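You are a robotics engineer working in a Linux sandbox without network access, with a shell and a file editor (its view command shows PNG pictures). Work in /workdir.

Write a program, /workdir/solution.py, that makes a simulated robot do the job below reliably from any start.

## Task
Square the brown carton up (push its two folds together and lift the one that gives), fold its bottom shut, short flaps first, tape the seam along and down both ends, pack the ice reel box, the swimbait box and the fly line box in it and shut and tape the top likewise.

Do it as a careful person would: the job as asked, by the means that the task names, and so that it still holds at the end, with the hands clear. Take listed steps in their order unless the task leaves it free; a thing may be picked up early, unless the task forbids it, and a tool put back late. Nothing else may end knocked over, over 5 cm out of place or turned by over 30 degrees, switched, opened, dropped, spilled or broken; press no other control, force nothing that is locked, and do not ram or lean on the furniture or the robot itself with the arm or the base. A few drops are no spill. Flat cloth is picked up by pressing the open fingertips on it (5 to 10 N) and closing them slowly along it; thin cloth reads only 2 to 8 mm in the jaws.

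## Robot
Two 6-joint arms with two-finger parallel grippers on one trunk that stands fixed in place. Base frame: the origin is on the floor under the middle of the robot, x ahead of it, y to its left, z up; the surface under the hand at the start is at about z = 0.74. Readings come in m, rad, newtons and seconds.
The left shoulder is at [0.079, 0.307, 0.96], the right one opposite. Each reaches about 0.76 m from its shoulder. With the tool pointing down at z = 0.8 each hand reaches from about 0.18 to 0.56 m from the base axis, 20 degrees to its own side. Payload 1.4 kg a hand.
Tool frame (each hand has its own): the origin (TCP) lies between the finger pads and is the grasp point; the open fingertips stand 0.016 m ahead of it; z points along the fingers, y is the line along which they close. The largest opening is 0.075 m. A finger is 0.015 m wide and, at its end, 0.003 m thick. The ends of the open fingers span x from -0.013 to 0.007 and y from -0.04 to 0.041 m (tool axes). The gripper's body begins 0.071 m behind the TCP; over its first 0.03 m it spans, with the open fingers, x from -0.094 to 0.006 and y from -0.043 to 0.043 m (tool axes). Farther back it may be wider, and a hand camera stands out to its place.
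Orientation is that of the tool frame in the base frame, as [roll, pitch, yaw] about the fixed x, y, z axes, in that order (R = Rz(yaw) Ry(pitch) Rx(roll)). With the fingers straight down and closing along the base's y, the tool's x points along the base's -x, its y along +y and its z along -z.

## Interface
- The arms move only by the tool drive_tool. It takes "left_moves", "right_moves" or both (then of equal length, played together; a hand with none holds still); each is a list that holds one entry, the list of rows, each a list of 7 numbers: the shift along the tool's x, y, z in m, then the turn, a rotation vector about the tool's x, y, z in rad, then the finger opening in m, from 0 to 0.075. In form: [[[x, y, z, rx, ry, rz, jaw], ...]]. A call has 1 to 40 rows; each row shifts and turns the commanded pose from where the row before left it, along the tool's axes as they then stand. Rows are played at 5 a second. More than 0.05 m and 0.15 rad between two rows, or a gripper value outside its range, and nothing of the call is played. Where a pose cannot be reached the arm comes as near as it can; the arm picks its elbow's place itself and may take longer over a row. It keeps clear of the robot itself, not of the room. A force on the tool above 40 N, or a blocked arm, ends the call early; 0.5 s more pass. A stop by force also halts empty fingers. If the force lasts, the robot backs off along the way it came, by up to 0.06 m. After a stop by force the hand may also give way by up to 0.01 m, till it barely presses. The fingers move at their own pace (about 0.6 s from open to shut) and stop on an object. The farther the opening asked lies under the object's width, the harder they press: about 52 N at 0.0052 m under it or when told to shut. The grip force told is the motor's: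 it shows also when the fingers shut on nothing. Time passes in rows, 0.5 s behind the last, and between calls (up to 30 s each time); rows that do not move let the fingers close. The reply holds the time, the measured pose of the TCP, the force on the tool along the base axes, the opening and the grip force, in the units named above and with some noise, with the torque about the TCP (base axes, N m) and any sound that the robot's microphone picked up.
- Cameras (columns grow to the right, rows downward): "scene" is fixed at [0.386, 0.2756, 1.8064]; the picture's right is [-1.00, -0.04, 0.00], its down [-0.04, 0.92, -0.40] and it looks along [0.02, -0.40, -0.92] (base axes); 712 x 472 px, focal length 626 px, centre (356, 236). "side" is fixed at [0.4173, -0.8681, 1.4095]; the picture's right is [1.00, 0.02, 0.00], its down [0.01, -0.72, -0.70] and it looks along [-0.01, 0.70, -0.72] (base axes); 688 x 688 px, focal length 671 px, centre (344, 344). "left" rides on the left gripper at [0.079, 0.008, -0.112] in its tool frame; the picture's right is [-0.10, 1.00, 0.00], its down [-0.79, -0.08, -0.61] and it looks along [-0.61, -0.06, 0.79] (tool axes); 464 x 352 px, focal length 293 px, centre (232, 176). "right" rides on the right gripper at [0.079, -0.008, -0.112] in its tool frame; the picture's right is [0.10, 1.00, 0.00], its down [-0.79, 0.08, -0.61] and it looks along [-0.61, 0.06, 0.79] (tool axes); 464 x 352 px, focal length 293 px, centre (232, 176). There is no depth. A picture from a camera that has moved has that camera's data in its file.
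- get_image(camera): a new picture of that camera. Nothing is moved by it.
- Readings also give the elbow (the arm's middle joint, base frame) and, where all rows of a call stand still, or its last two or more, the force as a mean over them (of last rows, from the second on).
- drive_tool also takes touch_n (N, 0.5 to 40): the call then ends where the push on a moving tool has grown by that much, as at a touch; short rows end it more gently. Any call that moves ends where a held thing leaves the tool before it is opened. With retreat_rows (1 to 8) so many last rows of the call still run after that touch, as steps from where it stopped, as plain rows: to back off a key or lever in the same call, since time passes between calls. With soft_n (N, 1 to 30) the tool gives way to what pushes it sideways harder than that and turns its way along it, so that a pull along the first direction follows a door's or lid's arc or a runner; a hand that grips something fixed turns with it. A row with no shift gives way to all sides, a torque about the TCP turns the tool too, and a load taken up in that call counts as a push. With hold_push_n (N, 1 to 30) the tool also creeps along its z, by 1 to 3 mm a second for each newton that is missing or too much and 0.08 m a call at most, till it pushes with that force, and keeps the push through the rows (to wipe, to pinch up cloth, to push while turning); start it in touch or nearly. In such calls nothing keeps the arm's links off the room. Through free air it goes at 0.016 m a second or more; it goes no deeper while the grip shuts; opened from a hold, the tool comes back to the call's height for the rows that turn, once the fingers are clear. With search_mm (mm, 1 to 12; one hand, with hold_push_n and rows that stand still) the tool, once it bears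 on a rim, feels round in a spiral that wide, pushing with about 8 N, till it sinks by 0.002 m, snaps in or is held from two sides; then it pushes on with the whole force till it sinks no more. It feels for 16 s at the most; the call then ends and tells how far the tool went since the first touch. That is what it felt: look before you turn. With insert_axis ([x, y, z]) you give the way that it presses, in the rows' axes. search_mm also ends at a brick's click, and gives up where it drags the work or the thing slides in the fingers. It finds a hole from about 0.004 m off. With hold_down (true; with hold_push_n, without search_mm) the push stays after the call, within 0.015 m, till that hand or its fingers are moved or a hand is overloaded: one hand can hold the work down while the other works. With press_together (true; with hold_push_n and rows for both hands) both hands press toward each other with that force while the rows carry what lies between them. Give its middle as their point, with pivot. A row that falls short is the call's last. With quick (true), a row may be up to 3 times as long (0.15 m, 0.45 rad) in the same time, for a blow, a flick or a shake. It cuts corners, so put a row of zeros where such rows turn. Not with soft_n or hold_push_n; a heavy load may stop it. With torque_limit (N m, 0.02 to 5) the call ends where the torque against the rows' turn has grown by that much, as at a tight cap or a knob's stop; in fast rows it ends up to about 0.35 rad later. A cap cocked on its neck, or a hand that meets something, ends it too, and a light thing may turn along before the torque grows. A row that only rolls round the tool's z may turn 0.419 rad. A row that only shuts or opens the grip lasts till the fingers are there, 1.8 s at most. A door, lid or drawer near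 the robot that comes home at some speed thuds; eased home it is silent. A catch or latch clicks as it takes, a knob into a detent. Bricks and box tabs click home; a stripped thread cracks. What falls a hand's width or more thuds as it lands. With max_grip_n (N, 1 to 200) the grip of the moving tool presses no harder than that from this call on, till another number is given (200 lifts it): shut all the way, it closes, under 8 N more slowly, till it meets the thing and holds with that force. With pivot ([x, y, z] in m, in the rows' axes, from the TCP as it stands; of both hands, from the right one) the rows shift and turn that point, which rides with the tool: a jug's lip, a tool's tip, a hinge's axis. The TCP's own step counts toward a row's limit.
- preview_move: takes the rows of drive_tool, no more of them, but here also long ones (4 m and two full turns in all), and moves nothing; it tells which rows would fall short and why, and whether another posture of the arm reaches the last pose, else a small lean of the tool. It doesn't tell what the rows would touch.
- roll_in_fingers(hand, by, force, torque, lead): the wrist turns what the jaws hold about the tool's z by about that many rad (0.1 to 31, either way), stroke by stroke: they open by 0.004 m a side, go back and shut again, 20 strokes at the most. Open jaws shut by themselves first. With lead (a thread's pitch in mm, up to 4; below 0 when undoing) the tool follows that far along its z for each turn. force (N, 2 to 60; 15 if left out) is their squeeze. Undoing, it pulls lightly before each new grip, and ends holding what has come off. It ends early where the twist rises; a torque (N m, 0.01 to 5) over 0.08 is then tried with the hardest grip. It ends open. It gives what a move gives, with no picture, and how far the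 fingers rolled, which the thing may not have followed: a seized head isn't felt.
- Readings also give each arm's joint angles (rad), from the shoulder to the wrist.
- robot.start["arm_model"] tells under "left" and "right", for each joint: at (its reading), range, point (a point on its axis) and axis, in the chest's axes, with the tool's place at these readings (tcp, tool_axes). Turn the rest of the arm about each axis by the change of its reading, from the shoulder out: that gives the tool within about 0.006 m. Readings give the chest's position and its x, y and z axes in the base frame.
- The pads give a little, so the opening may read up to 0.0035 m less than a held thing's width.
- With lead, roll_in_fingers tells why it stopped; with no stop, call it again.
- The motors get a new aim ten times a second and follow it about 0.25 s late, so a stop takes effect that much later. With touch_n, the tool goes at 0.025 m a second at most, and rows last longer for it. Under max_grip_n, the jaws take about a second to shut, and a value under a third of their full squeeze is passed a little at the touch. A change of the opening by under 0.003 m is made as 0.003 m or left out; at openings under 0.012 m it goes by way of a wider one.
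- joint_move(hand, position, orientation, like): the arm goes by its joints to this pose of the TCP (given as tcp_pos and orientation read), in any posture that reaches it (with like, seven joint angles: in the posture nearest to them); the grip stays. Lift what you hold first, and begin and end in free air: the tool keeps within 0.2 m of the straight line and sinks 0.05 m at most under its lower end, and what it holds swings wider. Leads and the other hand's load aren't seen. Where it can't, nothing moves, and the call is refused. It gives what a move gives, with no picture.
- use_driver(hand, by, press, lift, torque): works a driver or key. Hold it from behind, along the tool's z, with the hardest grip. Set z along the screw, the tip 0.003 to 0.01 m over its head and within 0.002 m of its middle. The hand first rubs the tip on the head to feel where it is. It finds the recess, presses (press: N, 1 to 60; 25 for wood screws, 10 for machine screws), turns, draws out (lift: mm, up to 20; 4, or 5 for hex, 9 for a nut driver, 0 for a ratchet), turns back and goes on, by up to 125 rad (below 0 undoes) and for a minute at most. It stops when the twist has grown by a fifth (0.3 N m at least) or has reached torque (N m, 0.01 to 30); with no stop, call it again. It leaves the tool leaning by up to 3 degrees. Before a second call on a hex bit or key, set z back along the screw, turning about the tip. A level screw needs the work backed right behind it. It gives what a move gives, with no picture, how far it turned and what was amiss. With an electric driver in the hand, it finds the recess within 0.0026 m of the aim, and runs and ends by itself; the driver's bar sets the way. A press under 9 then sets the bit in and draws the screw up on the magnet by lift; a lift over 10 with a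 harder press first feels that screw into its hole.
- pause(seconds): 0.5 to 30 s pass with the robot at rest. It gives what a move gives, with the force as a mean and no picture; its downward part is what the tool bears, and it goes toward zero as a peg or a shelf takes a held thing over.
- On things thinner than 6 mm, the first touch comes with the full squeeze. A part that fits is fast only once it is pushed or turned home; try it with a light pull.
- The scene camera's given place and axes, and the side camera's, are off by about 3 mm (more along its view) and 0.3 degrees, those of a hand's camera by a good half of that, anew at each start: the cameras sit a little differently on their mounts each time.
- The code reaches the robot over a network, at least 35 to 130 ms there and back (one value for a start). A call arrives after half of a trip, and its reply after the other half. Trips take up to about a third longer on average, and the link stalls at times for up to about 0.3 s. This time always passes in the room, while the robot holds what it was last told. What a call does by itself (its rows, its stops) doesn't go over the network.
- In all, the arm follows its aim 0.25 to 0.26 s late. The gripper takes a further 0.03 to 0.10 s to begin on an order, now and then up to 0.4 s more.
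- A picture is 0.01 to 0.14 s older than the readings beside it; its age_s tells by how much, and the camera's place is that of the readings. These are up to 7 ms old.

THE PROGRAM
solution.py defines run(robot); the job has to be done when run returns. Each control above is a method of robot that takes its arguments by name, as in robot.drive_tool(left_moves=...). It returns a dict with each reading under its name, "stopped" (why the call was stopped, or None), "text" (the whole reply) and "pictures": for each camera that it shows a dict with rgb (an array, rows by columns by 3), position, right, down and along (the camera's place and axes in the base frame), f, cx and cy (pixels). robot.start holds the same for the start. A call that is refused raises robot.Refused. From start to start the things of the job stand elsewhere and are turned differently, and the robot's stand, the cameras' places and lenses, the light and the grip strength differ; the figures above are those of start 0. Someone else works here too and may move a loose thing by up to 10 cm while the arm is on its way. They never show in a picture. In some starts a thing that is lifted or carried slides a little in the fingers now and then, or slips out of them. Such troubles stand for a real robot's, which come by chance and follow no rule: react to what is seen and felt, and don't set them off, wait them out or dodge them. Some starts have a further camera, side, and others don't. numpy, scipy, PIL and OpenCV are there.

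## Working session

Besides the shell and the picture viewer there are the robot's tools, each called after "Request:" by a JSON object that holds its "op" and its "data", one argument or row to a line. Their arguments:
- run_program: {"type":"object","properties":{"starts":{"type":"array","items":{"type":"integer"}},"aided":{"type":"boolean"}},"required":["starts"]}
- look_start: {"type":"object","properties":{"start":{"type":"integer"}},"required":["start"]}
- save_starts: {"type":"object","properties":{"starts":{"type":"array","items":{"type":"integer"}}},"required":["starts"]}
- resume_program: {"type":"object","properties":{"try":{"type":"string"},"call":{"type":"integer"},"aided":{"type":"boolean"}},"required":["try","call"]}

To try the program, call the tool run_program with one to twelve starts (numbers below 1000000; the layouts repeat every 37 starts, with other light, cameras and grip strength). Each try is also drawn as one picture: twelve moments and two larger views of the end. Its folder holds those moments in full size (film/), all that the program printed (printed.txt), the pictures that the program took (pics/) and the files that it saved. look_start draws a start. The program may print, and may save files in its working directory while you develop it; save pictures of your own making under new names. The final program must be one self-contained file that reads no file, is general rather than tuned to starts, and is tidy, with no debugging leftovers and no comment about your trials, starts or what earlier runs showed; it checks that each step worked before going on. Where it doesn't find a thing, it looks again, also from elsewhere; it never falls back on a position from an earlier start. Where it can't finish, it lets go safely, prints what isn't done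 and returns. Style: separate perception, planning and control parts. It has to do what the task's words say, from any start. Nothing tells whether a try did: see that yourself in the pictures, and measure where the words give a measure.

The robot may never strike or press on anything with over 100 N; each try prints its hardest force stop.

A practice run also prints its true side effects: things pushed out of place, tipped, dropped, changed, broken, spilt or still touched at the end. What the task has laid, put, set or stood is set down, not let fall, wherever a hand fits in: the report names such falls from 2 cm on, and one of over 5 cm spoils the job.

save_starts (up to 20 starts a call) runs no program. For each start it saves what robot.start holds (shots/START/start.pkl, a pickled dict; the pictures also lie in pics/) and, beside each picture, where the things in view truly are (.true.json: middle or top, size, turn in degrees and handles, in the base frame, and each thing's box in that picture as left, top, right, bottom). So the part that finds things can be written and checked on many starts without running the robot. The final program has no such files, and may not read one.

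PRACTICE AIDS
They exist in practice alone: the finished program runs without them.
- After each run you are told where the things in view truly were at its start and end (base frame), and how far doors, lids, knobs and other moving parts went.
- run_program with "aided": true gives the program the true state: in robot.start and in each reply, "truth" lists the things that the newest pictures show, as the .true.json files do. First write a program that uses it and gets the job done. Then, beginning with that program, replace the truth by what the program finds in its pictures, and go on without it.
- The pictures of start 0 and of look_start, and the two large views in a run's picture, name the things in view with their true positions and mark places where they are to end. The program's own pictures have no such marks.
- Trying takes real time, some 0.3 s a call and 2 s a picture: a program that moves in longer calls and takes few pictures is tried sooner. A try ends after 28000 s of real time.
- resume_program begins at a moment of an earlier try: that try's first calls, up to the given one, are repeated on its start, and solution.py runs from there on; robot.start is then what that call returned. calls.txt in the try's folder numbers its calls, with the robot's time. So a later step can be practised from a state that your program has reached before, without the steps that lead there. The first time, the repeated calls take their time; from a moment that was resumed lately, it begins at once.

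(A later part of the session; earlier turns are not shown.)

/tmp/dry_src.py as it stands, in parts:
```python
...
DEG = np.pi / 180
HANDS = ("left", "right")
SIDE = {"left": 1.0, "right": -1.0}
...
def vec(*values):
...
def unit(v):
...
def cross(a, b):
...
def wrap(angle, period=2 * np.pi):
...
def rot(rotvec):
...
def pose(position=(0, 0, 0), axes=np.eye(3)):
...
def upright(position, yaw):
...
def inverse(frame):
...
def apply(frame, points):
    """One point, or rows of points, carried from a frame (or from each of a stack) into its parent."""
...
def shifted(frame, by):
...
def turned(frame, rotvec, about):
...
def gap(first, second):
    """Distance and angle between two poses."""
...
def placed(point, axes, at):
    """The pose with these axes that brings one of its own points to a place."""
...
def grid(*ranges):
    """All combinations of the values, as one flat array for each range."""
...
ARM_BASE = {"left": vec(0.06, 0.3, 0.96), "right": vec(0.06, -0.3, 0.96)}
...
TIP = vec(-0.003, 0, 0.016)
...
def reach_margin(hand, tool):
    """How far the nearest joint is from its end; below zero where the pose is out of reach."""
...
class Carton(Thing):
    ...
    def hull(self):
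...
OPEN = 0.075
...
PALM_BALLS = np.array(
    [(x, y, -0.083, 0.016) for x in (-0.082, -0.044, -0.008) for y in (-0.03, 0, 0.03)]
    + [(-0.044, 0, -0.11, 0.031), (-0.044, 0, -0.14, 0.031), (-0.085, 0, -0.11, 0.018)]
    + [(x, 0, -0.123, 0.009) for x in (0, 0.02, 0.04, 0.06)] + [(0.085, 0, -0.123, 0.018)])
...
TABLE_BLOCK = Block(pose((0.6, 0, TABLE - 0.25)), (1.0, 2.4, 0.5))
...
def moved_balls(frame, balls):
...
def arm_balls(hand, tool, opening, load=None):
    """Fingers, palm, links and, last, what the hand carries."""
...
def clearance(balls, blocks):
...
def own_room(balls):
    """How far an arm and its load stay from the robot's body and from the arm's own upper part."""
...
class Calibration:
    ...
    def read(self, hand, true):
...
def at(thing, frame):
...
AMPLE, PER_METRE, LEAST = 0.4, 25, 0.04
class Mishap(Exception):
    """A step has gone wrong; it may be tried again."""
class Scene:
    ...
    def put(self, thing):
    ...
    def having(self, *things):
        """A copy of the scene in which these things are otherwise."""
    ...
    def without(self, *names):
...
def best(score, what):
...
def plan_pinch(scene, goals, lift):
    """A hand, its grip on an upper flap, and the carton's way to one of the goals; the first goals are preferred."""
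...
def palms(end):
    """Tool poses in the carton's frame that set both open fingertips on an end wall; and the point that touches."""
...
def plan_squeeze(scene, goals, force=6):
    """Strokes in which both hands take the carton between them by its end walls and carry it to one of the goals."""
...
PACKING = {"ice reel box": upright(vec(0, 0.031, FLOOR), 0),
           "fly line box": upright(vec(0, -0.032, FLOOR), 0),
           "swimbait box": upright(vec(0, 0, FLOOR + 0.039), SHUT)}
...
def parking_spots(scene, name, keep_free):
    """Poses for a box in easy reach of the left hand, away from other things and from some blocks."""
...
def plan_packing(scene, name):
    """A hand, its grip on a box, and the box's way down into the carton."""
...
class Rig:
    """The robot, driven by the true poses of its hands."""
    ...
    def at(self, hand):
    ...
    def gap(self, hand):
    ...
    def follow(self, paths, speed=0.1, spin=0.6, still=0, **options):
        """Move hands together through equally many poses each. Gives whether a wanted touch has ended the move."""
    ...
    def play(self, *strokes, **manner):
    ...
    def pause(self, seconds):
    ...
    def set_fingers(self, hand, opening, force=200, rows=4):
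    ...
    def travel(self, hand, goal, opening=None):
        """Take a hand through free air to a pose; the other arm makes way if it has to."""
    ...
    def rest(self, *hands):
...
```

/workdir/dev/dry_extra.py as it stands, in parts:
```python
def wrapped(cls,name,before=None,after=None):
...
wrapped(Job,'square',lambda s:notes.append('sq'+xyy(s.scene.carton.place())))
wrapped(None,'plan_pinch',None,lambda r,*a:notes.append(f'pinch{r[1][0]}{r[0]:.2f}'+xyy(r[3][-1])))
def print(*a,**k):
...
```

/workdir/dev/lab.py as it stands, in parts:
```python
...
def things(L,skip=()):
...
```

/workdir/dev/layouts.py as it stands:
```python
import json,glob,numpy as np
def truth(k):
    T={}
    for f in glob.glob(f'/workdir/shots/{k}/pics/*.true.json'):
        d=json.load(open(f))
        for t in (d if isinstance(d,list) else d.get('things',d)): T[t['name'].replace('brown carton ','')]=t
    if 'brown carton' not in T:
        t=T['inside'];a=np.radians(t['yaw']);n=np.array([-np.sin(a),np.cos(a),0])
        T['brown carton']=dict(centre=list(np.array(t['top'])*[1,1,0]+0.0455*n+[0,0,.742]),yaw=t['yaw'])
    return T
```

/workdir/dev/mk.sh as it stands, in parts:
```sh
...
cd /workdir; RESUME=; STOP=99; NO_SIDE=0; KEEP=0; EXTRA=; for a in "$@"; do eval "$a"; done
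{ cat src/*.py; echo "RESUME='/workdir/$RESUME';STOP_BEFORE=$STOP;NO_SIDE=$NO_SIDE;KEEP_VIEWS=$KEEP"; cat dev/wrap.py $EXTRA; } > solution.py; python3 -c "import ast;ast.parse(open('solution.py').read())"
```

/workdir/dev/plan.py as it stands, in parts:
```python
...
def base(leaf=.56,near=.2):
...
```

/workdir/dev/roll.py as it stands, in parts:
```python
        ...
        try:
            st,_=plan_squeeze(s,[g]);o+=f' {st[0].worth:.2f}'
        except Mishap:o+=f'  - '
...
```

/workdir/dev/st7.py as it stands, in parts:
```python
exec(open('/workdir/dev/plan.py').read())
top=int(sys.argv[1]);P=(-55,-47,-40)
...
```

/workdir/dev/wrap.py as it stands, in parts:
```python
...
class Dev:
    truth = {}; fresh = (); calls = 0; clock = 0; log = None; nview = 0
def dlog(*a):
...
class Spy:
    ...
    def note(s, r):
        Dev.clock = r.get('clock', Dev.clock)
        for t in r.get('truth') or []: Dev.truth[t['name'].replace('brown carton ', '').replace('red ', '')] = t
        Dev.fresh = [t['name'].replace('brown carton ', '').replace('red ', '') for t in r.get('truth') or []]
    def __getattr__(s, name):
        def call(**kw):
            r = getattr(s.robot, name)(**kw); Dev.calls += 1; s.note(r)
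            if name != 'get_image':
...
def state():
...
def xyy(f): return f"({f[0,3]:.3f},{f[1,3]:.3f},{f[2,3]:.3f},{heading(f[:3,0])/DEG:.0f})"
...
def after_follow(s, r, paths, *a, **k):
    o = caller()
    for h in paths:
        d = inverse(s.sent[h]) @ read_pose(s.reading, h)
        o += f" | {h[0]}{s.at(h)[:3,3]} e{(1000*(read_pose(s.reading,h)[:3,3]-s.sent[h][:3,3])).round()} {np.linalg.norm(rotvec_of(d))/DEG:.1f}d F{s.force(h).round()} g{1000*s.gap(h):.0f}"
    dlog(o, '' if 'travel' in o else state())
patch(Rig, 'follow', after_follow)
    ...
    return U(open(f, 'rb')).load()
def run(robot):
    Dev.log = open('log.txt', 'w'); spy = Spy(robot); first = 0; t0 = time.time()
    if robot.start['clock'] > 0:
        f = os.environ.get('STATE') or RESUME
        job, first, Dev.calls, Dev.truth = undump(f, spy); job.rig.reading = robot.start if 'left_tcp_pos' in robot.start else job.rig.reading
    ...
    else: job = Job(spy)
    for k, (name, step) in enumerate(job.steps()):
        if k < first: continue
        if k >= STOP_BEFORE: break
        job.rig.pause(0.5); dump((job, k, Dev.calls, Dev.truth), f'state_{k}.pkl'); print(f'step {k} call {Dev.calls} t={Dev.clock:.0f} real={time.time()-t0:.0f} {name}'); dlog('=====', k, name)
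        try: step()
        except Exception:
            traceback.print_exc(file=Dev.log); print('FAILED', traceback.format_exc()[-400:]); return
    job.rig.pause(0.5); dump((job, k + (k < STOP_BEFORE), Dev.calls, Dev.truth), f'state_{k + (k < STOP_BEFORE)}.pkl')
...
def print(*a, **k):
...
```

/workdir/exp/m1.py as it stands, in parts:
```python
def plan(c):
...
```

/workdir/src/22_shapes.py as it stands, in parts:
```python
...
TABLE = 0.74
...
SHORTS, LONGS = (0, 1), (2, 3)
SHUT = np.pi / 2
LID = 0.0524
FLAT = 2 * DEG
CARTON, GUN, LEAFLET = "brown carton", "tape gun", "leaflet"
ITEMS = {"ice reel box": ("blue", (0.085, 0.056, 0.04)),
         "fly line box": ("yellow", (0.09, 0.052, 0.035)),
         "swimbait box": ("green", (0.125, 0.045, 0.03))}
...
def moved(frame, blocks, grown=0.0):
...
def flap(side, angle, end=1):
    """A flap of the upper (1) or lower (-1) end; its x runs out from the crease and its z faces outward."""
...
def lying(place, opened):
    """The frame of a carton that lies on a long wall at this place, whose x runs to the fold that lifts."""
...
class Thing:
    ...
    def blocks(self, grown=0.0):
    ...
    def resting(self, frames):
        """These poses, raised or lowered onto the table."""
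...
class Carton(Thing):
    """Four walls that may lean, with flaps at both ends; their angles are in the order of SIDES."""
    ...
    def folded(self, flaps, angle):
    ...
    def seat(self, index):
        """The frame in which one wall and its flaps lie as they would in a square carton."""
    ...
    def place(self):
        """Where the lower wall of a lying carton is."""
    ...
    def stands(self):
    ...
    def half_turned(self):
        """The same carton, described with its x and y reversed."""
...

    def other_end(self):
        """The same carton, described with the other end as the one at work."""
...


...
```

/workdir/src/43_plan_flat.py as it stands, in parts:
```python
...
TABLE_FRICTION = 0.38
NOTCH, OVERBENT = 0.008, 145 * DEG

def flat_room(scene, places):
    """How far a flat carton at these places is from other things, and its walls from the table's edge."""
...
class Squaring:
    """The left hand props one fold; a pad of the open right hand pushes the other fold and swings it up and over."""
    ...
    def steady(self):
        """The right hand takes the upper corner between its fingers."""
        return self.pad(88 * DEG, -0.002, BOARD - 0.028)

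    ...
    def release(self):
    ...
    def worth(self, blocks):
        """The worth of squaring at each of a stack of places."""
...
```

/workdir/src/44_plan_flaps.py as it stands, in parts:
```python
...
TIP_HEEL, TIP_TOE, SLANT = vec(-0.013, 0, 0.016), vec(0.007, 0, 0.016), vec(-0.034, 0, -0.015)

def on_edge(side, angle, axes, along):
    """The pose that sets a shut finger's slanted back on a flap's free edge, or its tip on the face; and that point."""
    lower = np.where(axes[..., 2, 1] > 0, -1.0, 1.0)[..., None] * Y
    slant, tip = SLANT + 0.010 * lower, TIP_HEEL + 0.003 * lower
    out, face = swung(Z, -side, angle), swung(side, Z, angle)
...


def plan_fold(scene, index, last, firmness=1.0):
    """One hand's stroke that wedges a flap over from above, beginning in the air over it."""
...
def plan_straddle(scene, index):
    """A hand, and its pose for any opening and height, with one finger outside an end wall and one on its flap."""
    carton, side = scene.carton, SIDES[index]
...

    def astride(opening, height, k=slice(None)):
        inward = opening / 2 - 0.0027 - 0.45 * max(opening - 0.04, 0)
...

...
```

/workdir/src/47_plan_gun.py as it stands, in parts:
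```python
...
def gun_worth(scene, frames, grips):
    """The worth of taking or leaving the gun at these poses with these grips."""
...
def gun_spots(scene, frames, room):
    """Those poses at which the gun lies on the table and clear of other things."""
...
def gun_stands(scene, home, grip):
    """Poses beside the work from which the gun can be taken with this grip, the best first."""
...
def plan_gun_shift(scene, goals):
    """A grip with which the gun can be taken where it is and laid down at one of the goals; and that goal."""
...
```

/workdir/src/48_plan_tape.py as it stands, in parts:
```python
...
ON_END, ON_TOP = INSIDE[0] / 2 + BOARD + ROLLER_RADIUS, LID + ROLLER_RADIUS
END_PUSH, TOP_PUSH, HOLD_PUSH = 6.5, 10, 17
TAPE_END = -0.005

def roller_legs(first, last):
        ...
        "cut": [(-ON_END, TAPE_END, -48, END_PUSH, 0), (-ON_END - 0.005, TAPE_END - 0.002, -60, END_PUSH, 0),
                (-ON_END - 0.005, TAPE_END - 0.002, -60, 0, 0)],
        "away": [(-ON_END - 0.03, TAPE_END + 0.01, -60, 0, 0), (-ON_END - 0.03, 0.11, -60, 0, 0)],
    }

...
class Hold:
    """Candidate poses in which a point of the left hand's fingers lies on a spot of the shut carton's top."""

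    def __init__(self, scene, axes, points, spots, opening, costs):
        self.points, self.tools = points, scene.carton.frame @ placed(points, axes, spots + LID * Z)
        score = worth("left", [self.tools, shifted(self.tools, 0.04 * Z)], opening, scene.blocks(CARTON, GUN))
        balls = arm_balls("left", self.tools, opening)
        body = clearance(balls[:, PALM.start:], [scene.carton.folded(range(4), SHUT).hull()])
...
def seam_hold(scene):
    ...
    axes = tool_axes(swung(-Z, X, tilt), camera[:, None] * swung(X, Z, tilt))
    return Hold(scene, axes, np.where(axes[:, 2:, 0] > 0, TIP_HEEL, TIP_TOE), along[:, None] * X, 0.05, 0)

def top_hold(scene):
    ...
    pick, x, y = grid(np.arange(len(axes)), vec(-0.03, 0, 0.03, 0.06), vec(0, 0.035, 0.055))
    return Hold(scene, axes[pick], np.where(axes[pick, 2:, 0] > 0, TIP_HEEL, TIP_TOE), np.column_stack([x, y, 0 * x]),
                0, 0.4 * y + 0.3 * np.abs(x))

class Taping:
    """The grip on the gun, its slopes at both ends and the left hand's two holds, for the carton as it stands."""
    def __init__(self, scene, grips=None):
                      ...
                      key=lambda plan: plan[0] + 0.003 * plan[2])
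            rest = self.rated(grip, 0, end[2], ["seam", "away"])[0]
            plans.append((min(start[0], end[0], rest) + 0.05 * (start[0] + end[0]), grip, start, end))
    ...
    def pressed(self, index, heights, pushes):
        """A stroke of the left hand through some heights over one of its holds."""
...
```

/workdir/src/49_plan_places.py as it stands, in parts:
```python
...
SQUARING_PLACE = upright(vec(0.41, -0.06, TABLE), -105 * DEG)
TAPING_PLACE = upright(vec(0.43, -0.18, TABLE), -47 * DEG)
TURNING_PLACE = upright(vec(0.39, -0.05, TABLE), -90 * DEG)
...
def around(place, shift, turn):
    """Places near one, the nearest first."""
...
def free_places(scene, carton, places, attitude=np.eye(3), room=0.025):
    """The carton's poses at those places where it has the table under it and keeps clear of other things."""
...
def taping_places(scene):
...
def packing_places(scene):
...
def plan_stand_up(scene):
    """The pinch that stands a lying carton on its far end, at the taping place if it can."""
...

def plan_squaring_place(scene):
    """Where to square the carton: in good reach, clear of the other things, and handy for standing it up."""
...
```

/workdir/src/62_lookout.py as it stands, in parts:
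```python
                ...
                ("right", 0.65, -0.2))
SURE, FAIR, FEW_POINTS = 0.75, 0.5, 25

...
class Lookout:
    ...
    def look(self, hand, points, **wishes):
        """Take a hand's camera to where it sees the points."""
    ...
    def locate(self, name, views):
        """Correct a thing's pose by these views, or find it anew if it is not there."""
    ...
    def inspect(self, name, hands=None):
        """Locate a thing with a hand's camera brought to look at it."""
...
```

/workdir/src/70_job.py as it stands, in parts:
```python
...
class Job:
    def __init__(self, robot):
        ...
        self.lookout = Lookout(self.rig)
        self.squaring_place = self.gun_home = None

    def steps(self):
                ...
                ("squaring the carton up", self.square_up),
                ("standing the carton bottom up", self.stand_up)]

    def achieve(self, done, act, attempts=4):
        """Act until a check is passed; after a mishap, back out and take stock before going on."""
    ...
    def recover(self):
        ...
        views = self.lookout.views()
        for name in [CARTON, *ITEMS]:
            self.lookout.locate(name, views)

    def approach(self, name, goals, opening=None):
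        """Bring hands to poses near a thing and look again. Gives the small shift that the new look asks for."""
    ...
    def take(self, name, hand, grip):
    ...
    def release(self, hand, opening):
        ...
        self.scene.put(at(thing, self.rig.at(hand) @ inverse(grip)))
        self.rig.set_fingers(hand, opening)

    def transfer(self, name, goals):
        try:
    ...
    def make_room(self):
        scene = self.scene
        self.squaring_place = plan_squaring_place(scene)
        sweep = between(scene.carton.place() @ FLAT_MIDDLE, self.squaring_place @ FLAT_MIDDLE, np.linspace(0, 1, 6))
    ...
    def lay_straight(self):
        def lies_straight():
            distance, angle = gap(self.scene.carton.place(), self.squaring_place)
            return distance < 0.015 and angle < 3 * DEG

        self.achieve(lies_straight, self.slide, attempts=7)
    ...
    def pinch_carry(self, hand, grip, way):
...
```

```bash
cd /workdir; python3 - <<'E'
import re
def sub(f,a,b,n=1):
    s=open(f).read();assert a in s,(f,a);open(f,'w').write(s.replace(a,b,n))
f='src/44_plan_flaps.py'
sub(f,'''    """A hand, and its pose for any opening and height, with one finger outside an end wall and one on its flap."""''',
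'''    """A hand, its pose for any opening with one finger outside an end wall and one on its flap, and its way in."""''')
s=open(f).read();a=s.index("    def astride(")
s=s[:a]+'''    def astride(opening, height=-0.037, k=slice(None)):
        inward = opening / 2 - 0.0027 - 0.45 * max(opening - 0.04, 0)
        return seat @ placed(TIP, axes[k], crease(side) - inward * side + height * Z + along[k][..., None] * across)

    beside = [block for k in LONGS for block in carton.blocks()[3 * k:3 * k + 2]] + scene.blocks(CARTON)
    ways, scores = [], []
    for hand in HANDS:
        over = astride(STRADDLE, 0.095)
        outward = cross(unit((seat[:3, 3] - ARM_BASE[hand]) * (1, 1, 0)), Z)
        over = placed(TIP, rot(18 * DEG * outward) @ over[:, :3, :3], apply(over, TIP))
        ways.append(np.array([over, astride(STRADDLE, 0.05), astride(STRADDLE)]))
        scores.append(worth(hand, ways[-1], STRADDLE, beside) - np.abs(along))
    hand, k = best(np.array(scores), "crease a short flap")
    return HANDS[hand], lambda opening: astride(opening, k=k), ways[hand][:, k], scores[hand][k]


'''
open(f,'w').write(s)
sub(f,"\n\n\ndef on_edge","\nSTRADDLE = 0.06\n\n\ndef on_edge")
f='src/48_plan_tape.py'
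sub(f,'''    def __init__(self, scene, axes, points, spots, opening, costs):
        self.points, self.tools = points, scene.carton.frame @ placed(points, axes, spots + LID * Z)
        score = worth("left", [self.tools, shifted(self.tools, 0.04 * Z)], opening, scene.blocks(CARTON, GUN))
        balls = arm_balls("left", self.tools, opening)''','''    def __init__(self, scene, axes, spots, opening, hover, costs=0):
        self.points = np.where(axes[:, 2:, 0] > 0, TIP_HEEL, TIP_TOE)
        self.tools = scene.carton.frame @ placed(self.points, axes, spots + LID * Z)
        score = worth("left", [self.tools, shifted(self.tools, hover * Z)], opening, scene.blocks(CARTON, GUN))
        balls = arm_balls("left", self.tools, opening)''')
sub(f,'''    return Hold(scene, axes, np.where(axes[:, 2:, 0] > 0, TIP_HEEL, TIP_TOE), along[:, None] * X, 0.05, 0)''','''    return Hold(scene, axes, along[:, None] * X, 0.05, OVER_FLAPS)''')
sub(f,'''    return Hold(scene, axes[pick], np.where(axes[pick, 2:, 0] > 0, TIP_HEEL, TIP_TOE), np.column_stack([x, y, 0 * x]),
                0, 0.4 * y + 0.3 * np.abs(x))''','''    return Hold(scene, axes[pick], np.column_stack([x, y, 0 * x]), 0, OVER_TOP, 0.4 * y + 0.3 * np.abs(x))''')
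sub(f,"TAPE_END = -0.005","TAPE_END, OVER_FLAPS, OVER_TOP = -0.005, 0.07, 0.035")
sub(f,'''        "away": [(-ON_END - 0.03, TAPE_END + 0.01, -60, 0, 0), (-ON_END - 0.03, 0.11, -60, 0, 0)],
''','')
sub(f,'''                (-ON_END - 0.005, TAPE_END - 0.002, -60, 0, 0)],''','''                (-ON_END - 0.005, TAPE_END - 0.002, -60, 0, 0), (-ON_END - 0.035, TAPE_END + 0.01, -60, 0, 0)],''')
sub(f,'["seam", "away"]','["seam"]')
f='src/22_shapes.py'
sub(f,'''    def other_end(self):''','''    def rightward(self):
        """The same carton, described with its x toward the robot's right."""
        return self.half_turned() if self.frame[1, 0] > 0 else self

    def other_end(self):''')
f='src/43_plan_flat.py'
sub(f,"145 * DEG","139 * DEG");sub(f,"BOARD - 0.028","BOARD - 0.024")
f='src/49_plan_places.py'
s=open(f).read();a=s.index("def plan_squaring_place")
s=s[:a]+'''def plan_roll(scene):
    """The squeeze that rolls the carton a quarter turn away from the robot, on its way to standing open end up."""
    carton = scene.carton
    places = around(TURNING_PLACE, 0.04, 10 * DEG)
    if carton.frame[2, 2] < -0.7:
        return plan_squeeze(scene, free_places(scene, carton, places, rot(SHUT * X))[:60:4])
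    return plan_squeeze(scene, np.concatenate([packing_places(scene)[:40:8], free_places(scene, carton, places)[:60:4]]))


def squaring_worths(scene, places):
    """How good these places are for squaring the carton: in reach, on the table and clear of the other things."""
    room, support = flat_room(scene, places)
    return np.min([Squaring(places, FLAT).worth(scene.blocks(CARTON)), 20 * room, 10 * support + 0.1], axis=0)


def stand_up_worth(scene, place):
    try:
        return plan_stand_up(scene.having(Carton(0, frame=lying(place, SHUT))))[0]
    except Mishap:
        return 0


def plan_squaring_place(scene):
    """Where to square the carton, so that it is also handy for standing it up; and the worth of that place."""
    places = around(SQUARING_PLACE, 0.06, 8 * DEG)
    score = squaring_worths(scene, places)
    distance, angle = gap(places, SQUARING_PLACE)
    plans = []
    for index in np.argsort(distance + 0.15 * angle - np.minimum(score, 0.22))[:12]:
        plans.append((places[index], min(score[index], stand_up_worth(scene, places[index]) + 0.02)))
        if plans[-1][1] > 0.2:
            break
    return max(plans, key=lambda plan: plan[1])


'''
open(f,'w').write(s)
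f='src/70_job.py'
s=open(f).read()
s=s.replace('''        self.squaring_place = self.gun_home = None
''','''        self.squaring_place = self.squaring_worth = self.gun_home = self.gun_stand = None
        self.taped, self.packed = False, []
''')
s=s.replace('''                ("standing the carton bottom up", self.stand_up)]
''','''                ("standing the carton bottom up", self.stand_up),
                ("folding the bottom's short flaps", self.shut_shorts),
                ("folding the bottom's long flaps", self.shut_longs),
                ("taping the bottom", self.seal),
                ("turning the carton over", self.turn_over),
                *[("packing the " + name, functools.partial(self.pack, name)) for name in PACKING],
                ("folding the top's short flaps", self.shut_shorts),
                ("folding the top's long flaps", self.shut_longs),
                ("taping the top", self.seal),
                ("putting the tape gun back", self.return_gun)]
''')
s=s.replace("self.squaring_place = plan_squaring_place(scene)","self.squaring_place, self.squaring_worth = plan_squaring_place(scene.without(*ITEMS))")
s=s.replace('''            distance, angle = gap(self.scene.carton.place(), self.squaring_place)
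            return distance < 0.015 and angle < 3 * DEG
''','''            place, enough = self.scene.carton.place(), min(0.15, 0.7 * self.squaring_worth)
            distance, angle = gap(place, self.squaring_place)
            return (distance < 0.012 and angle < 3 * DEG or squaring_worths(self.scene, place[None])[0] > enough
                    and stand_up_worth(self.scene, place) > enough)
''')
a=s.index("def run(robot)")
s=s[:a].rstrip()+'''

    def bring_to(self, places, distance=0.018, angle=6 * DEG):
        """Slide the standing carton to the first of these poses, or as near to it as the arms can."""
        def is_there():
            self.scene.put(self.scene.carton.rightward())
            distances, angles = gap(self.scene.carton.frame, goals)
            return np.any((distances < distance) & (angles < angle))

        goals = self.scene.carton.resting(places[:12])
        self.achieve(is_there, lambda: self.pinch_carry(*plan_pinch(self.scene, goals, 0.002)[1:]))

    def turn_over(self):
        self.scene.put(self.scene.carton.other_end())
        self.taped = False
        self.achieve(lambda: self.scene.carton.stands(), self.roll, attempts=6)

    def roll(self):
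        self.scene.put(self.scene.carton.rightward())
        strokes, goal = plan_roll(self.scene)
        shift = self.approach(CARTON, {stroke.hand: stroke.tools[0] for stroke in strokes}, OPEN)
        self.rig.play(*[stroke.moved(shift) for stroke in strokes], speed=0.06, spin=0.4)
        self.scene.put(at(self.scene.carton, shift @ goal))
        self.lookout.inspect(CARTON)

    # Flaps

    def shut_shorts(self):
        for index in SHORTS:
            self.achieve(lambda: self.scene.carton.upper[index] > 45 * DEG, lambda: self.fold(index, 100 * DEG))
            self.achieve(lambda: self.scene.carton.upper[index] > 84 * DEG, lambda: self.crease(index))

    def shut_longs(self):
        for index in LONGS:
            self.achieve(lambda: self.scene.carton.upper[index] > 35 * DEG, lambda: self.fold(index, SHUT))

    def fold(self, index, last):
        self.bring_to(taping_places(self.scene))
        rig, stroke = self.rig, plan_fold(self.scene, index, last)
        stroke = stroke.moved(self.approach(CARTON, {stroke.hand: shifted(stroke.tools[0], 0.025 * Z)}, 0))
        rig.play(stroke, speed=0.04)
        rig.pause(4)
        back = stroke.tools[:8:-1]
        rig.follow({stroke.hand: [*back, shifted(back[-1], 0.04 * Z)]}, 0.08)
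        self.scene.put(self.scene.carton.folded([index], 0.58 * last))
        self.lookout.inspect_flaps(stroke.hand)

    def crease(self, index):
        """Folded card springs back, so a short flap is pinched far down against its wall for a while."""
        self.bring_to(taping_places(self.scene))
        rig = self.rig
        hand, astride, way, _ = plan_straddle(self.scene, index)
        shift = self.approach(CARTON, {hand: way[0]}, STRADDLE)
        rig.follow({hand: shift @ way}, 0.06, max_grip_n=15)
        for opening in (0.048, 0.036, 0.026):
            rig.openings[hand] = opening
            rig.follow({hand: [shift @ astride(opening)]})
        rig.pause(9)
        rig.openings[hand] = STRADDLE
        rig.follow({hand: shift @ way[::-1]}, 0.08)
        self.scene.put(self.scene.carton.folded([index], 88 * DEG))
        self.lookout.inspect_flaps(hand)

    # The tape gun

    def take_gun(self, grip):
        rig, gun = self.rig, self.scene.things[GUN]
        tool = self.approach(GUN, {"right": shifted(gun.frame @ grip, GUN_HOVER * Z)}, GUN_OPENING) @ gun.frame @ grip
        rig.follow({"right": [shifted(tool, 0.03 * Z), tool]}, 0.08, still=1)
        rig.set_fingers("right", 0, rows=5)
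        if abs(rig.gap("right") - 0.022) > 0.004:
            rig.set_fingers("right", GUN_OPENING)
            raise Mishap("the grip has missed the " + GUN)
        rig.held["right"] = GUN, grip
        rig.follow({"right": [tool, shifted(tool, 0.03 * Z)]}, 0.06)

    def lay_gun(self, goal):
        rig, tool = self.rig, goal @ self.rig.held["right"][1]
        rig.travel("right", shifted(tool, 0.03 * Z))
        rig.follow({"right": [tool]}, 0.04)
        self.release("right", None)
        rig.follow({"right": [tool]}, 0.04)
        rig.set_fingers("right", GUN_OPENING)
        self.scene.put(at(self.scene.things[GUN], goal))
        rig.follow({"right": [shifted(tool, GUN_HOVER * Z)]})
        self.lookout.locate(GUN, self.lookout.views("right"))

    def shift_gun(self, goals):
        grip, goal = plan_gun_shift(self.scene, goals)
        self.take_gun(grip)
        self.lay_gun(goal)

    def fetch_gun(self, grip):
        """The grip for taping is mostly out of reach, so the gun is first laid down turned."""
        scene = self.scene
        self.achieve(lambda: gun_worth(scene, scene.things[GUN].frame, grip)[0] > 2 * LEAST,
                     lambda: self.shift_gun(gun_stands(scene, self.gun_home, grip)))
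        self.take_gun(grip)

    def return_gun(self):
        def is_home():
            distance, angle = gap(self.scene.things[GUN].frame, self.gun_home)
            return distance < 0.03 and angle < 18 * DEG

        self.achieve(is_home, lambda: self.shift_gun(gun_spots(self.scene, around(self.gun_home, 0.016, 12 * DEG), 0.003)[::5]))
        self.rig.rest(*HANDS)

    # Taping

    def seal(self):
        self.achieve(lambda: self.taped, self.tape)

    def tape(self):
        self.bring_to(taping_places(self.scene))
        rig, taping = self.rig, Taping(self.scene)
        self.fetch_gun(taping.grip)
        rig.travel("right", taping.stroke("start").tools[0])
        shift = self.approach(CARTON, {"left": taping.pressed(0, [OVER_FLAPS], [0]).tools[0]}, OPEN)
        for opening, height, push in ((OPEN, 0.04, 0), (0.06, 0.028, 5), (0.04, 0.013, 10), (0.03, 0, HOLD_PUSH)):
            rig.openings["left"] = opening
            rig.play(taping.pressed(0, [height], [push]).moved(shift), speed=0.04, still=1)
        self.scene.put(self.scene.carton.folded(range(4), SHUT))
        shift = self.lookout.locate(CARTON, self.lookout.views("left")).frame @ inverse(taping.carton.frame)
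        rig.play(taping.stroke("start").moved(shift), speed=0.035)
        rig.play(taping.pressed(0, [0, 0.05], [0, 0]).moved(shift), speed=0.08)
        rig.rest("left")
        rig.play(taping.stroke("seam").moved(shift), speed=0.04)
        rig.travel("left", shift @ taping.pressed(1, [OVER_TOP], [0]).tools[0], 0)
        rig.play(taping.pressed(1, [0, 0], [0, HOLD_PUSH]).moved(shift), speed=0.05)
        rig.play(taping.stroke("end").moved(shift), speed=0.03)
        rig.play(taping.stroke("cut").moved(shift), speed=0.03, spin=0.25)
        rig.play(taping.pressed(1, [0, OVER_TOP], [0, 0]).moved(shift), speed=0.08)
        rig.rest("left")
        self.lay_gun(gun_stands(self.scene, self.gun_home, taping.grip)[0])
        self.taped = self.lookout.inspect_tape()

    # Packing

    def pack(self, name):
        self.achieve(lambda: name in self.packed, lambda: self.put_in(name), attempts=6)

    def put_in(self, name):
        rig, scene = self.rig, self.scene
        self.bring_to(packing_places(scene.without(*self.packed)), 0.025, 10 * DEG)
        try:
            _, hand, grip, way = plan_packing(scene, name)
        except Mishap:
            return self.transfer(name, parking_spots(scene, name, []))
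        self.take(name, hand, grip)
        shift = self.approach(CARTON, {hand: way[0] @ grip})
        rig.follow({hand: shift @ way @ grip}, 0.06)
        self.release(hand, rig.gap(hand) + 0.008)
        rig.follow({hand: shift @ way[::-1] @ grip}, 0.08)
        box = scene.things[name]
        scene.put(at(box, shift @ way[-1]))
        self.packed.append(name)
        self.lookout.inspect_flaps(hand)
        self.lookout.locate(name, self.lookout.views(hand))


def run(robot):
    job = Job(robot)
    for name, step in job.steps():
        step()
'''
s=s.replace('''        self.rig.set_fingers(hand, opening)

    def transfer''','''        if opening is not None:
            self.rig.set_fingers(hand, opening)

    def transfer''')
open(f,'w').write(s)
f='src/62_lookout.py'
s=open(f).read().rstrip()+'''

    def inspect_flaps(self, hand):
        carton = self.scene.carton
        points = apply(carton.frame, np.column_stack(grid((-0.11, 0, 0.11), (-0.07, 0.07), [LID])))
        return self.locate(CARTON, [self.look(hand, points, facing=Z, distance=0.26)] + self.views())

    def inspect_tape(self):
        carton, views = self.scene.carton, []
        for hand, end in (("right", X), ("left", -X)):
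            points = apply(carton.frame, [ON_END * end + LID * Z, ON_END * end - 0.01 * Z, LID * Z])
            views.append(self.look(hand, points, facing=carton.frame[:3, :3] @ unit(end + 0.6 * Z), distance=0.26))
        self.locate(CARTON, views + self.views())
        return True


'''
open(f,'w').write(s)
sub(f,"SURE, FAIR, FEW_POINTS = 0.75, 0.5, 25","SURE, FAIR, FEW_POINTS = 0.7, 0.35, 25")
sub('src/49_plan_places.py',"vec(0.43, -0.18, TABLE), -47","vec(0.425, -0.19, TABLE), -45")
f='dev/wrap.py'
sub(f,'''        for t in r.get('truth') or []: Dev.truth''','''        for t in r.get('truth') or []:
            n = t['name'].replace('red ', ''); o = Dev.truth.get(n)
            if o and (n in ITEMS or n == GUN) and n not in [v[0] for v in (Dev.job.rig.held.values() if Dev.job else ())] and (np.linalg.norm(np.subtract(t['centre'], o['centre'])) > .004 or abs(t['yaw'] - o['yaw']) > 3):
                dlog('   MOVED', n, o['centre'], o['yaw'], '->', t['centre'], t['yaw'], t['tilt'])
        for t in r.get('truth') or []: Dev.truth''')
sub(f,"log = None;","log = None; job = None;")
sub(f,"    for k, (name, step) in enumerate(job.steps()):","    Dev.job = job\n    for k, (name, step) in enumerate(job.steps()):")
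sub(f,'''    dlog(o, '' if 'travel' in o else state())''','''        if h in s.held and s.held[h][0] in Dev.fresh:
            n, g = s.held[h]; f = s.at(h) @ inverse(g); o += f" held{(1000 * (np.array(Dev.truth[n]['centre']) - f[:3, 3]) @ s.at(h)[:3, :3]).round()}"
    dlog(o, '' if 'travel' in o else state())''')
sub(f,"traceback.format_exc()[-400:]","traceback.format_exc()[-150:]")
sub(f,'''print(f'step {k} call {Dev.calls} t={Dev.clock:.0f} real={time.time()-t0:.0f} {name}'); dlog('=====', k, name)''','''dlog('=====', k, name, f'real={time.time()-t0:.0f}')''')
sub(f,"print('FAILED',","print('FAILED', k, name,")
E
cat >> dev/dry_extra.py <<'E'
wrapped(Job,'take_gun',lambda s,grip:(Rig.fake_gap.update({'right':.022}),notes.append('G')))
wrapped(Job,'lay_gun',lambda s,goal:notes.append('g'+xyy(goal)))
wrapped(Job,'put_in',lambda s,name:notes.append('P'+name[0]))
wrapped(None,'plan_packing',None,lambda r,*a:notes.append(f'{r[1][0]}{r[0]-1:.2f}'))
wrapped(None,'plan_squeeze',None,lambda r,*a:notes.append(f'roll{r[0][0].worth:.2f}'+xyy(r[1])))
wrapped(None,'plan_straddle',None,lambda r,*a:notes.append(f's{r[3]:.2f}'))
wrapped(Taping,'__init__',None,lambda r,s,*a:notes.append(f'tape{s.worth:.2f}'))
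E
sed -i "s/lambda r,\*a:notes.append(f'pinch/lambda r,*a:sys._getframe(3).f_code.co_name!='stand_up_worth' and notes.append(f'pinch/" dev/dry_extra.py
(timeout 570 python3 dev/dryrun.py 0 2 7 19 28 > /tmp/a0 2>&1 & timeout 570 python3 dev/dryrun.py 1 5 13 20 34 > /tmp/a1 2>&1; wait); cat /tmp/a0 /tmp/a1
```

```text
 0 FAIL folding the top's short flaps: too many attempts have failed Ts Tf S sq(0.410,-0.060,-105) pinchr0.26(0.425,-0.190,135) s0.14 s0.20 tape0.23 G g(0.470,-0.595,34) G g(0.470,-0.595,34) roll0.09(0.390,-0.050,-90) roll0.17(0.380,-0.020,-90) Pi pinchl0.40(0.370,0.050,-60) Ti Pi l0.05 Pf l-0.00 Ps l0.12 [the arms find no way to move the carton] [the arms find no way to move the carton] [the arms find no way to move the carton] [the arms find no way to move the carton] [too many attempts have failed] [the arms find no way to move the carton] [the arms find no way to move the carton] [the arms find no way to move the carton] [the arms find no way to move the carton] [too many attempts have failed] [the arms find no way to move the carton] [the arms find no way to move the carton] [the arms find no way to move the carton] [the arms find no way to move the carton] [too many attempts have failed] [the arms find no way to move the carton] [the arms find no way to move the carton] [the arms find no way to move the carton] [the arms find no way to move the carton] [too many attempts have failed] | 510s 166 calls, cpu 24s
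 2 FAIL folding the top's short flaps: too many attempts have failed Ti Tf Ts S sq(0.410,-0.060,-105) pinchr0.26(0.410,-0.190,135) s0.16 s0.21 tape0.25 G g(0.370,-0.545,22) roll0.09(0.390,-0.050,-90) roll0.14(0.370,-0.040,-90) Pi pinchl0.40(0.330,0.050,-60) l0.12 Pf l0.08 Ps l0.18 [the arms find no way to move the carton] [the arms find no way to move the carton] [the arms find no way to move the carton] [the arms find no way to move the carton] [too many attempts have failed] [the arms find no way to move the carton] [the arms find no way to move the carton] [the arms find no way to move the carton] [the arms find no way to move the carton] [too many attempts have failed] [the arms find no way to move the carton] [the arms find no way to move the carton] [the arms find no way to move the carton] [the arms find no way to move the carton] [too many attempts have failed] [the arms find no way to move the carton] [the arms find no way to move the carton] [the arms find no way to move the carton] [the arms find no way to move the carton] [too many attempts have failed] | 516s 161 calls, cpu 20s
 7 FAIL folding the top's short flaps: too many attempts have failed Ti Ts Tf S sq(0.410,-0.060,-101) pinchr0.23(0.425,-0.190,130) s0.16 s0.20 tape0.20 G g(0.345,-0.595,10) roll0.10(0.390,-0.050,-90) roll0.19(0.400,-0.030,-90) Pi pinchl0.40(0.330,0.050,-60) l0.08 Pf l0.08 Ps l0.18 [the arms find no way to move the carton] [the arms find no way to move the carton] [the arms find no way to move the carton] [the arms find no way to move the carton] [too many attempts have failed] [the arms find no way to move the carton] [the arms find no way to move the carton] [the arms find no way to move the carton] [the arms find no way to move the carton] [too many attempts have failed] [the arms find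 no way to move the carton] [the arms find no way to move the carton] [the arms find no way to move the carton] [the arms find no way to move the carton] [too many attempts have failed] [the arms find no way to move the carton] [the arms find no way to move the carton] [the arms find no way to move the carton] [the arms find no way to move the carton] [too many attempts have failed] | 518s 157 calls, cpu 19s
19 FAIL folding the top's short flaps: too many attempts have failed Ts S sq(0.410,-0.060,-105) pinchr0.26(0.425,-0.190,135) s0.14 s0.20 tape0.23 G g(0.520,-0.570,34) G g(0.520,-0.570,34) roll0.09(0.420,-0.050,-90) roll0.10(0.400,-0.030,-90) Pi pinchl0.40(0.410,0.050,-60) l-0.00 Pf l-0.00 Ps l0.12 [the arms find no way to move the carton] [the arms find no way to move the carton] [the arms find no way to move the carton] [the arms find no way to move the carton] [too many attempts have failed] [the arms find no way to move the carton] [the arms find no way to move the carton] [the arms find no way to move the carton] [the arms find no way to move the carton] [too many attempts have failed] [the arms find no way to move the carton] [the arms find no way to move the carton] [the arms find no way to move the carton] [the arms find no way to move the carton] [too many attempts have failed] [the arms find no way to move the carton] [the arms find no way to move the carton] [the arms find no way to move the carton] [the arms find no way to move the carton] [too many attempts have failed] | 496s 152 calls, cpu 17s
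28 FAIL folding the top's short flaps: too many attempts have failed S sq(0.395,-0.030,-109) pinchr0.26(0.440,-0.175,135) s0.12 s0.20 tape0.26 G g(0.420,-0.470,34) G g(0.420,-0.470,34) roll0.09(0.390,-0.050,-90) roll0.13(0.400,-0.030,-90) Pi pinchl0.40(0.330,0.050,-60) l0.12 Pf l0.08 Ps Ts pull Ps l0.18 [the arms find no way to move the carton] [the arms find no way to move the carton] [the arms find no way to move the carton] [the arms find no way to move the carton] [too many attempts have failed] [the arms find no way to move the carton] [the arms find no way to move the carton] [the arms find no way to move the carton] [the arms find no way to move the carton] [too many attempts have failed] [the arms find no way to move the carton] [the arms find no way to move the carton] [the arms find no way to move the carton] [the arms find no way to move the carton] [too many attempts have failed] [the arms find no way to move the carton] [the arms find no way to move the carton] [the arms find no way to move the carton] [the arms find no way to move the carton] [too many attempts have failed] | 500s 148 calls, cpu 18s
 1 FAIL folding the top's short flaps: too many attempts have failed Ts Tf Ti S sq(0.410,-0.060,-105) pinchr0.26(0.425,-0.190,135) s0.14 s0.20 tape0.23 G g(0.470,-0.545,34) G g(0.470,-0.545,34) roll0.09(0.390,-0.050,-90) roll0.10(0.350,0.010,-75) Pi l0.06 Pf Tf Pf l-0.00 Ps l0.13 [the arms find no way to move the carton] [the arms find no way to move the carton] [the arms find no way to move the carton] [the arms find no way to move the carton] [too many attempts have failed] [the arms find no way to move the carton] [the arms find no way to move the carton] [the arms find no way to move the carton] [the arms find no way to move the carton] [too many attempts have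 failed] [the arms find no way to move the carton] [the arms find no way to move the carton] [the arms find no way to move the carton] [the arms find no way to move the carton] [too many attempts have failed] [the arms find no way to move the carton] [the arms find no way to move the carton] [the arms find no way to move the carton] [the arms find no way to move the carton] [too many attempts have failed] | 520s 168 calls, cpu 23s
 5 FAIL folding the top's short flaps: too many attempts have failed S sq(0.395,-0.030,-109) pinchr0.26(0.425,-0.160,135) s0.14 s0.20 tape0.26 G g(0.370,-0.470,22) G g(0.370,-0.470,22) roll0.09(0.390,-0.050,-90) roll0.20(0.310,0.030,-75) Pi pinchl0.40(0.330,0.050,-60) l0.06 Pf l-0.00 Ps l0.18 [the arms find no way to move the carton] [the arms find no way to move the carton] [the arms find no way to move the carton] [the arms find no way to move the carton] [too many attempts have failed] [the arms find no way to move the carton] [the arms find no way to move the carton] [the arms find no way to move the carton] [the arms find no way to move the carton] [too many attempts have failed] [the arms find no way to move the carton] [the arms find no way to move the carton] [the arms find no way to move the carton] [the arms find no way to move the carton] [too many attempts have failed] [the arms find no way to move the carton] [the arms find no way to move the carton] [the arms find no way to move the carton] [the arms find no way to move the carton] [too many attempts have failed] | 479s 145 calls, cpu 18s
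13 FAIL folding the top's short flaps: too many attempts have failed Ts Ti S sq(0.380,-0.060,-109) pinchr0.11(0.380,-0.190,135) s0.17 s0.21 tape0.17 G g(0.345,-0.545,22) G g(0.345,-0.545,22) roll0.09(0.390,-0.050,-90) roll0.20(0.330,0.070,-75) Pi l0.15 Pf l0.08 Ps l0.12 [the arms find no way to move the carton] [the arms find no way to move the carton] [the arms find no way to move the carton] [the arms find no way to move the carton] [too many attempts have failed] [the arms find no way to move the carton] [the arms find no way to move the carton] [the arms find no way to move the carton] [the arms find no way to move the carton] [too many attempts have failed] [the arms find no way to move the carton] [the arms find no way to move the carton] [the arms find no way to move the carton] [the arms find no way to move the carton] [too many attempts have failed] [the arms find no way to move the carton] [the arms find no way to move the carton] [the arms find no way to move the carton] [the arms find no way to move the carton] [too many attempts have failed] | 462s 151 calls, cpu 17s
20 FAIL folding the top's short flaps: too many attempts have failed Ts S sq(0.395,-0.030,-109) pinchr0.26(0.440,-0.175,135) s0.12 s0.20 tape0.26 G g(0.420,-0.470,34) G g(0.420,-0.470,34) roll0.09(0.390,-0.050,-90) roll0.19(0.400,-0.030,-90) Pi pinchl0.40(0.330,0.050,-60) l0.12 Pf l0.08 Ps l0.18 [the arms find no way to move the carton] [the arms find no way to move the carton] [the arms find no way to move the carton] [the arms find no way to move the carton] [too many attempts have failed] [the arms find no way to move the carton] [the arms find no way to move the carton] [the arms find no way to move the carton] [the arms find no way to move the carton] [too many attempts have failed] [the arms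 find no way to move the carton] [the arms find no way to move the carton] [the arms find no way to move the carton] [the arms find no way to move the carton] [too many attempts have failed] [the arms find no way to move the carton] [the arms find no way to move the carton] [the arms find no way to move the carton] [the arms find no way to move the carton] [too many attempts have failed] | 500s 152 calls, cpu 18s
34 FAIL folding the top's short flaps: too many attempts have failed Ts Ti S sq(0.410,-0.060,-105) pinchr0.26(0.425,-0.190,135) s0.14 s0.20 tape0.23 G g(0.495,-0.545,34) G g(0.495,-0.545,34) roll0.09(0.420,-0.050,-90) roll0.17(0.390,-0.070,-90) Pi pinchl0.40(0.410,0.050,-60) l0.05 Pf Tf pull Pf Tf Pf l-0.00 Ps l0.12 [the arms find no way to move the carton] [the arms find no way to move the carton] [the arms find no way to move the carton] [the arms find no way to move the carton] [too many attempts have failed] [the arms find no way to move the carton] [the arms find no way to move the carton] [the arms find no way to move the carton] [the arms find no way to move the carton] [too many attempts have failed] [the arms find no way to move the carton] [the arms find no way to move the carton] [the arms find no way to move the carton] [the arms find no way to move the carton] [too many attempts have failed] [the arms find no way to move the carton] [the arms find no way to move the carton] [the arms find no way to move the carton] [the arms find no way to move the carton] [too many attempts have failed] | 507s 168 calls, cpu 17s
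```

```bash
cd /workdir; python3 - <<'E'
def sub(f,a,b,n=1):
    s=open(f).read();assert a in s,(f,a);open(f,'w').write(s.replace(a,b,n))
f='src/70_job.py'
sub(f,"self.taped, self.packed = False, []","self.taped, self.packed = False, {}")
sub(f,"packing_places(scene.without(*self.packed))","packing_places(scene)")
sub(f,'''        self.packed.append(name)
        self.lookout.inspect_flaps(hand)
        self.lookout.locate(name, self.lookout.views(hand))
''','''        self.lookout.inspect_flaps(hand)
        box = self.lookout.locate(name, self.lookout.views(hand))
        self.packed[name] = inverse(scene.carton.frame) @ scene.things.pop(name).frame
''')
sub(f,'''        for name in [CARTON, *ITEMS]:
            self.lookout.locate(name, views)''','''        for name in [CARTON, GUN, *ITEMS]:
            if name in self.scene.things:
                self.lookout.locate(name, views)''')
E
cat > /tmp/t.py <<'E'
exec(open('/workdir/dev/plan.py').read())
def shut(x,y,p):
    c=Carton(0,[0]*4,[SHUT]*4);c.frame=c.resting(upright(vec(x,y,0),p*DEG)@pose(axes=rot(np.pi*X)));return c
s=base(.62);s.put(shut(.425,-.19,-45));c=s.carton
for hand in HANDS:
    end=X*SIDE[hand]*np.sign(c.frame[1,0]);tools,t=palms(end);T=c.frame@shifted(tools,.025*end)
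    b=arm_balls(hand,T,OPEN);m=reach_margin(hand,T);cl=clearance(b,[c.hull()]);own=own_room(b);body=clearance(moved_balls(tools,PALM_BALLS),[at(c,pose()).hull()])
    sc=np.min([m,25*cl,12.5*own],0)*(body>.008);print(hand,np.sort(sc)[::-1][:40:4])
for x,y,p in [(.39,-.05,-90),(.42,-.05,-90),(.42,-.1,-90),(.42,-.1,-75),(.4,-.1,-60),(.42,-.15,-60),(.42,-.19,-45),(.38,-.1,-75),(.36,-.1,-90)]:
    g=c.resting(upright(vec(x,y,0),p*DEG)@pose(axes=rot(SHUT*X)))
    try:
        st,_=plan_squeeze(s,[g]);o=f'{st[0].worth:.2f}'
        for k in st:o+=f' {k.hand} {reach_margin(k.hand,k.tools)[::2].round(2)} own{own_room(arm_balls(k.hand,k.tools,OPEN)).min():.3f} tab{clearance(arm_balls(k.hand,k.tools,OPEN),[TABLE_BLOCK]).min():.3f}'
    except Mishap:o='-'
    s2=s.having(at(c,g))
    try:r=plan_roll(s2);o+=f' -> {r[0][0].worth:.2f} {xyy(r[1])}'
    except Mishap:o+=' -> -'
    print(x,y,p,o)
E
python3 /tmp/t.py
```

```text
left [0.514 0.447 0.447 0.422 0.379 0.377 0.377 0.377 0.349 0.313]
right [ 0.25   0.125 -0.    -0.    -0.    -0.    -0.    -0.    -0.    -0.   ]
0.39 -0.05 -90 0.23 left [0.51 0.54 0.78 1.01 1.07 0.63 0.49 0.5 ] own0.028 tab0.061 right [0.28 0.28 0.41 0.68 0.57 0.44 0.4  0.4 ] own0.045 tab0.066 -> 0.22 (0.390,-0.050,-90)
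0.42 -0.05 -90 0.23 left [0.51 0.54 0.78 1.03 1.09 0.63 0.49 0.41] own0.028 tab0.061 right [0.28 0.28 0.41 0.68 0.53 0.37 0.35 0.32] own0.045 tab0.066 -> 0.25 (0.370,-0.040,-90)
0.42 -0.1 -90 0.22 left [0.51 0.54 0.78 1.1  1.14 0.66 0.48 0.48] own0.028 tab0.061 right [0.28 0.28 0.41 0.61 0.46 0.31 0.29 0.26] own0.045 tab0.066 -> 0.25 (0.370,-0.040,-90)
0.42 -0.1 -75 0.12 left [0.51 0.54 0.74 1.04 1.03 0.79 0.57 0.54] own0.028 tab0.061 right [0.12 0.12 0.28 0.59 0.52 0.32 0.26 0.21] own0.045 tab0.073 -> 0.24 (0.380,-0.050,-85)
0.4 -0.1 -60 - -> 0.22 (0.330,0.050,-60)
0.42 -0.15 -60 - -> 0.24 (0.380,-0.040,-90)
0.42 -0.19 -45 - -> 0.12 (0.330,0.050,-60)
0.38 -0.1 -75 0.12 left [0.51 0.54 0.73 1.01 0.95 0.82 0.59 0.56] own0.028 tab0.061 right [0.12 0.12 0.28 0.58 0.57 0.41 0.39 0.34] own0.045 tab0.073 -> 0.21 (0.380,-0.050,-85)
0.36 -0.1 -90 0.23 left [0.51 0.54 0.76 1.05 1.08 0.68 0.49 0.48] own0.028 tab0.061 right [0.28 0.28 0.41 0.64 0.52 0.42 0.44 0.41] own0.045 tab0.066 -> 0.20 (0.390,-0.050,-90)
```

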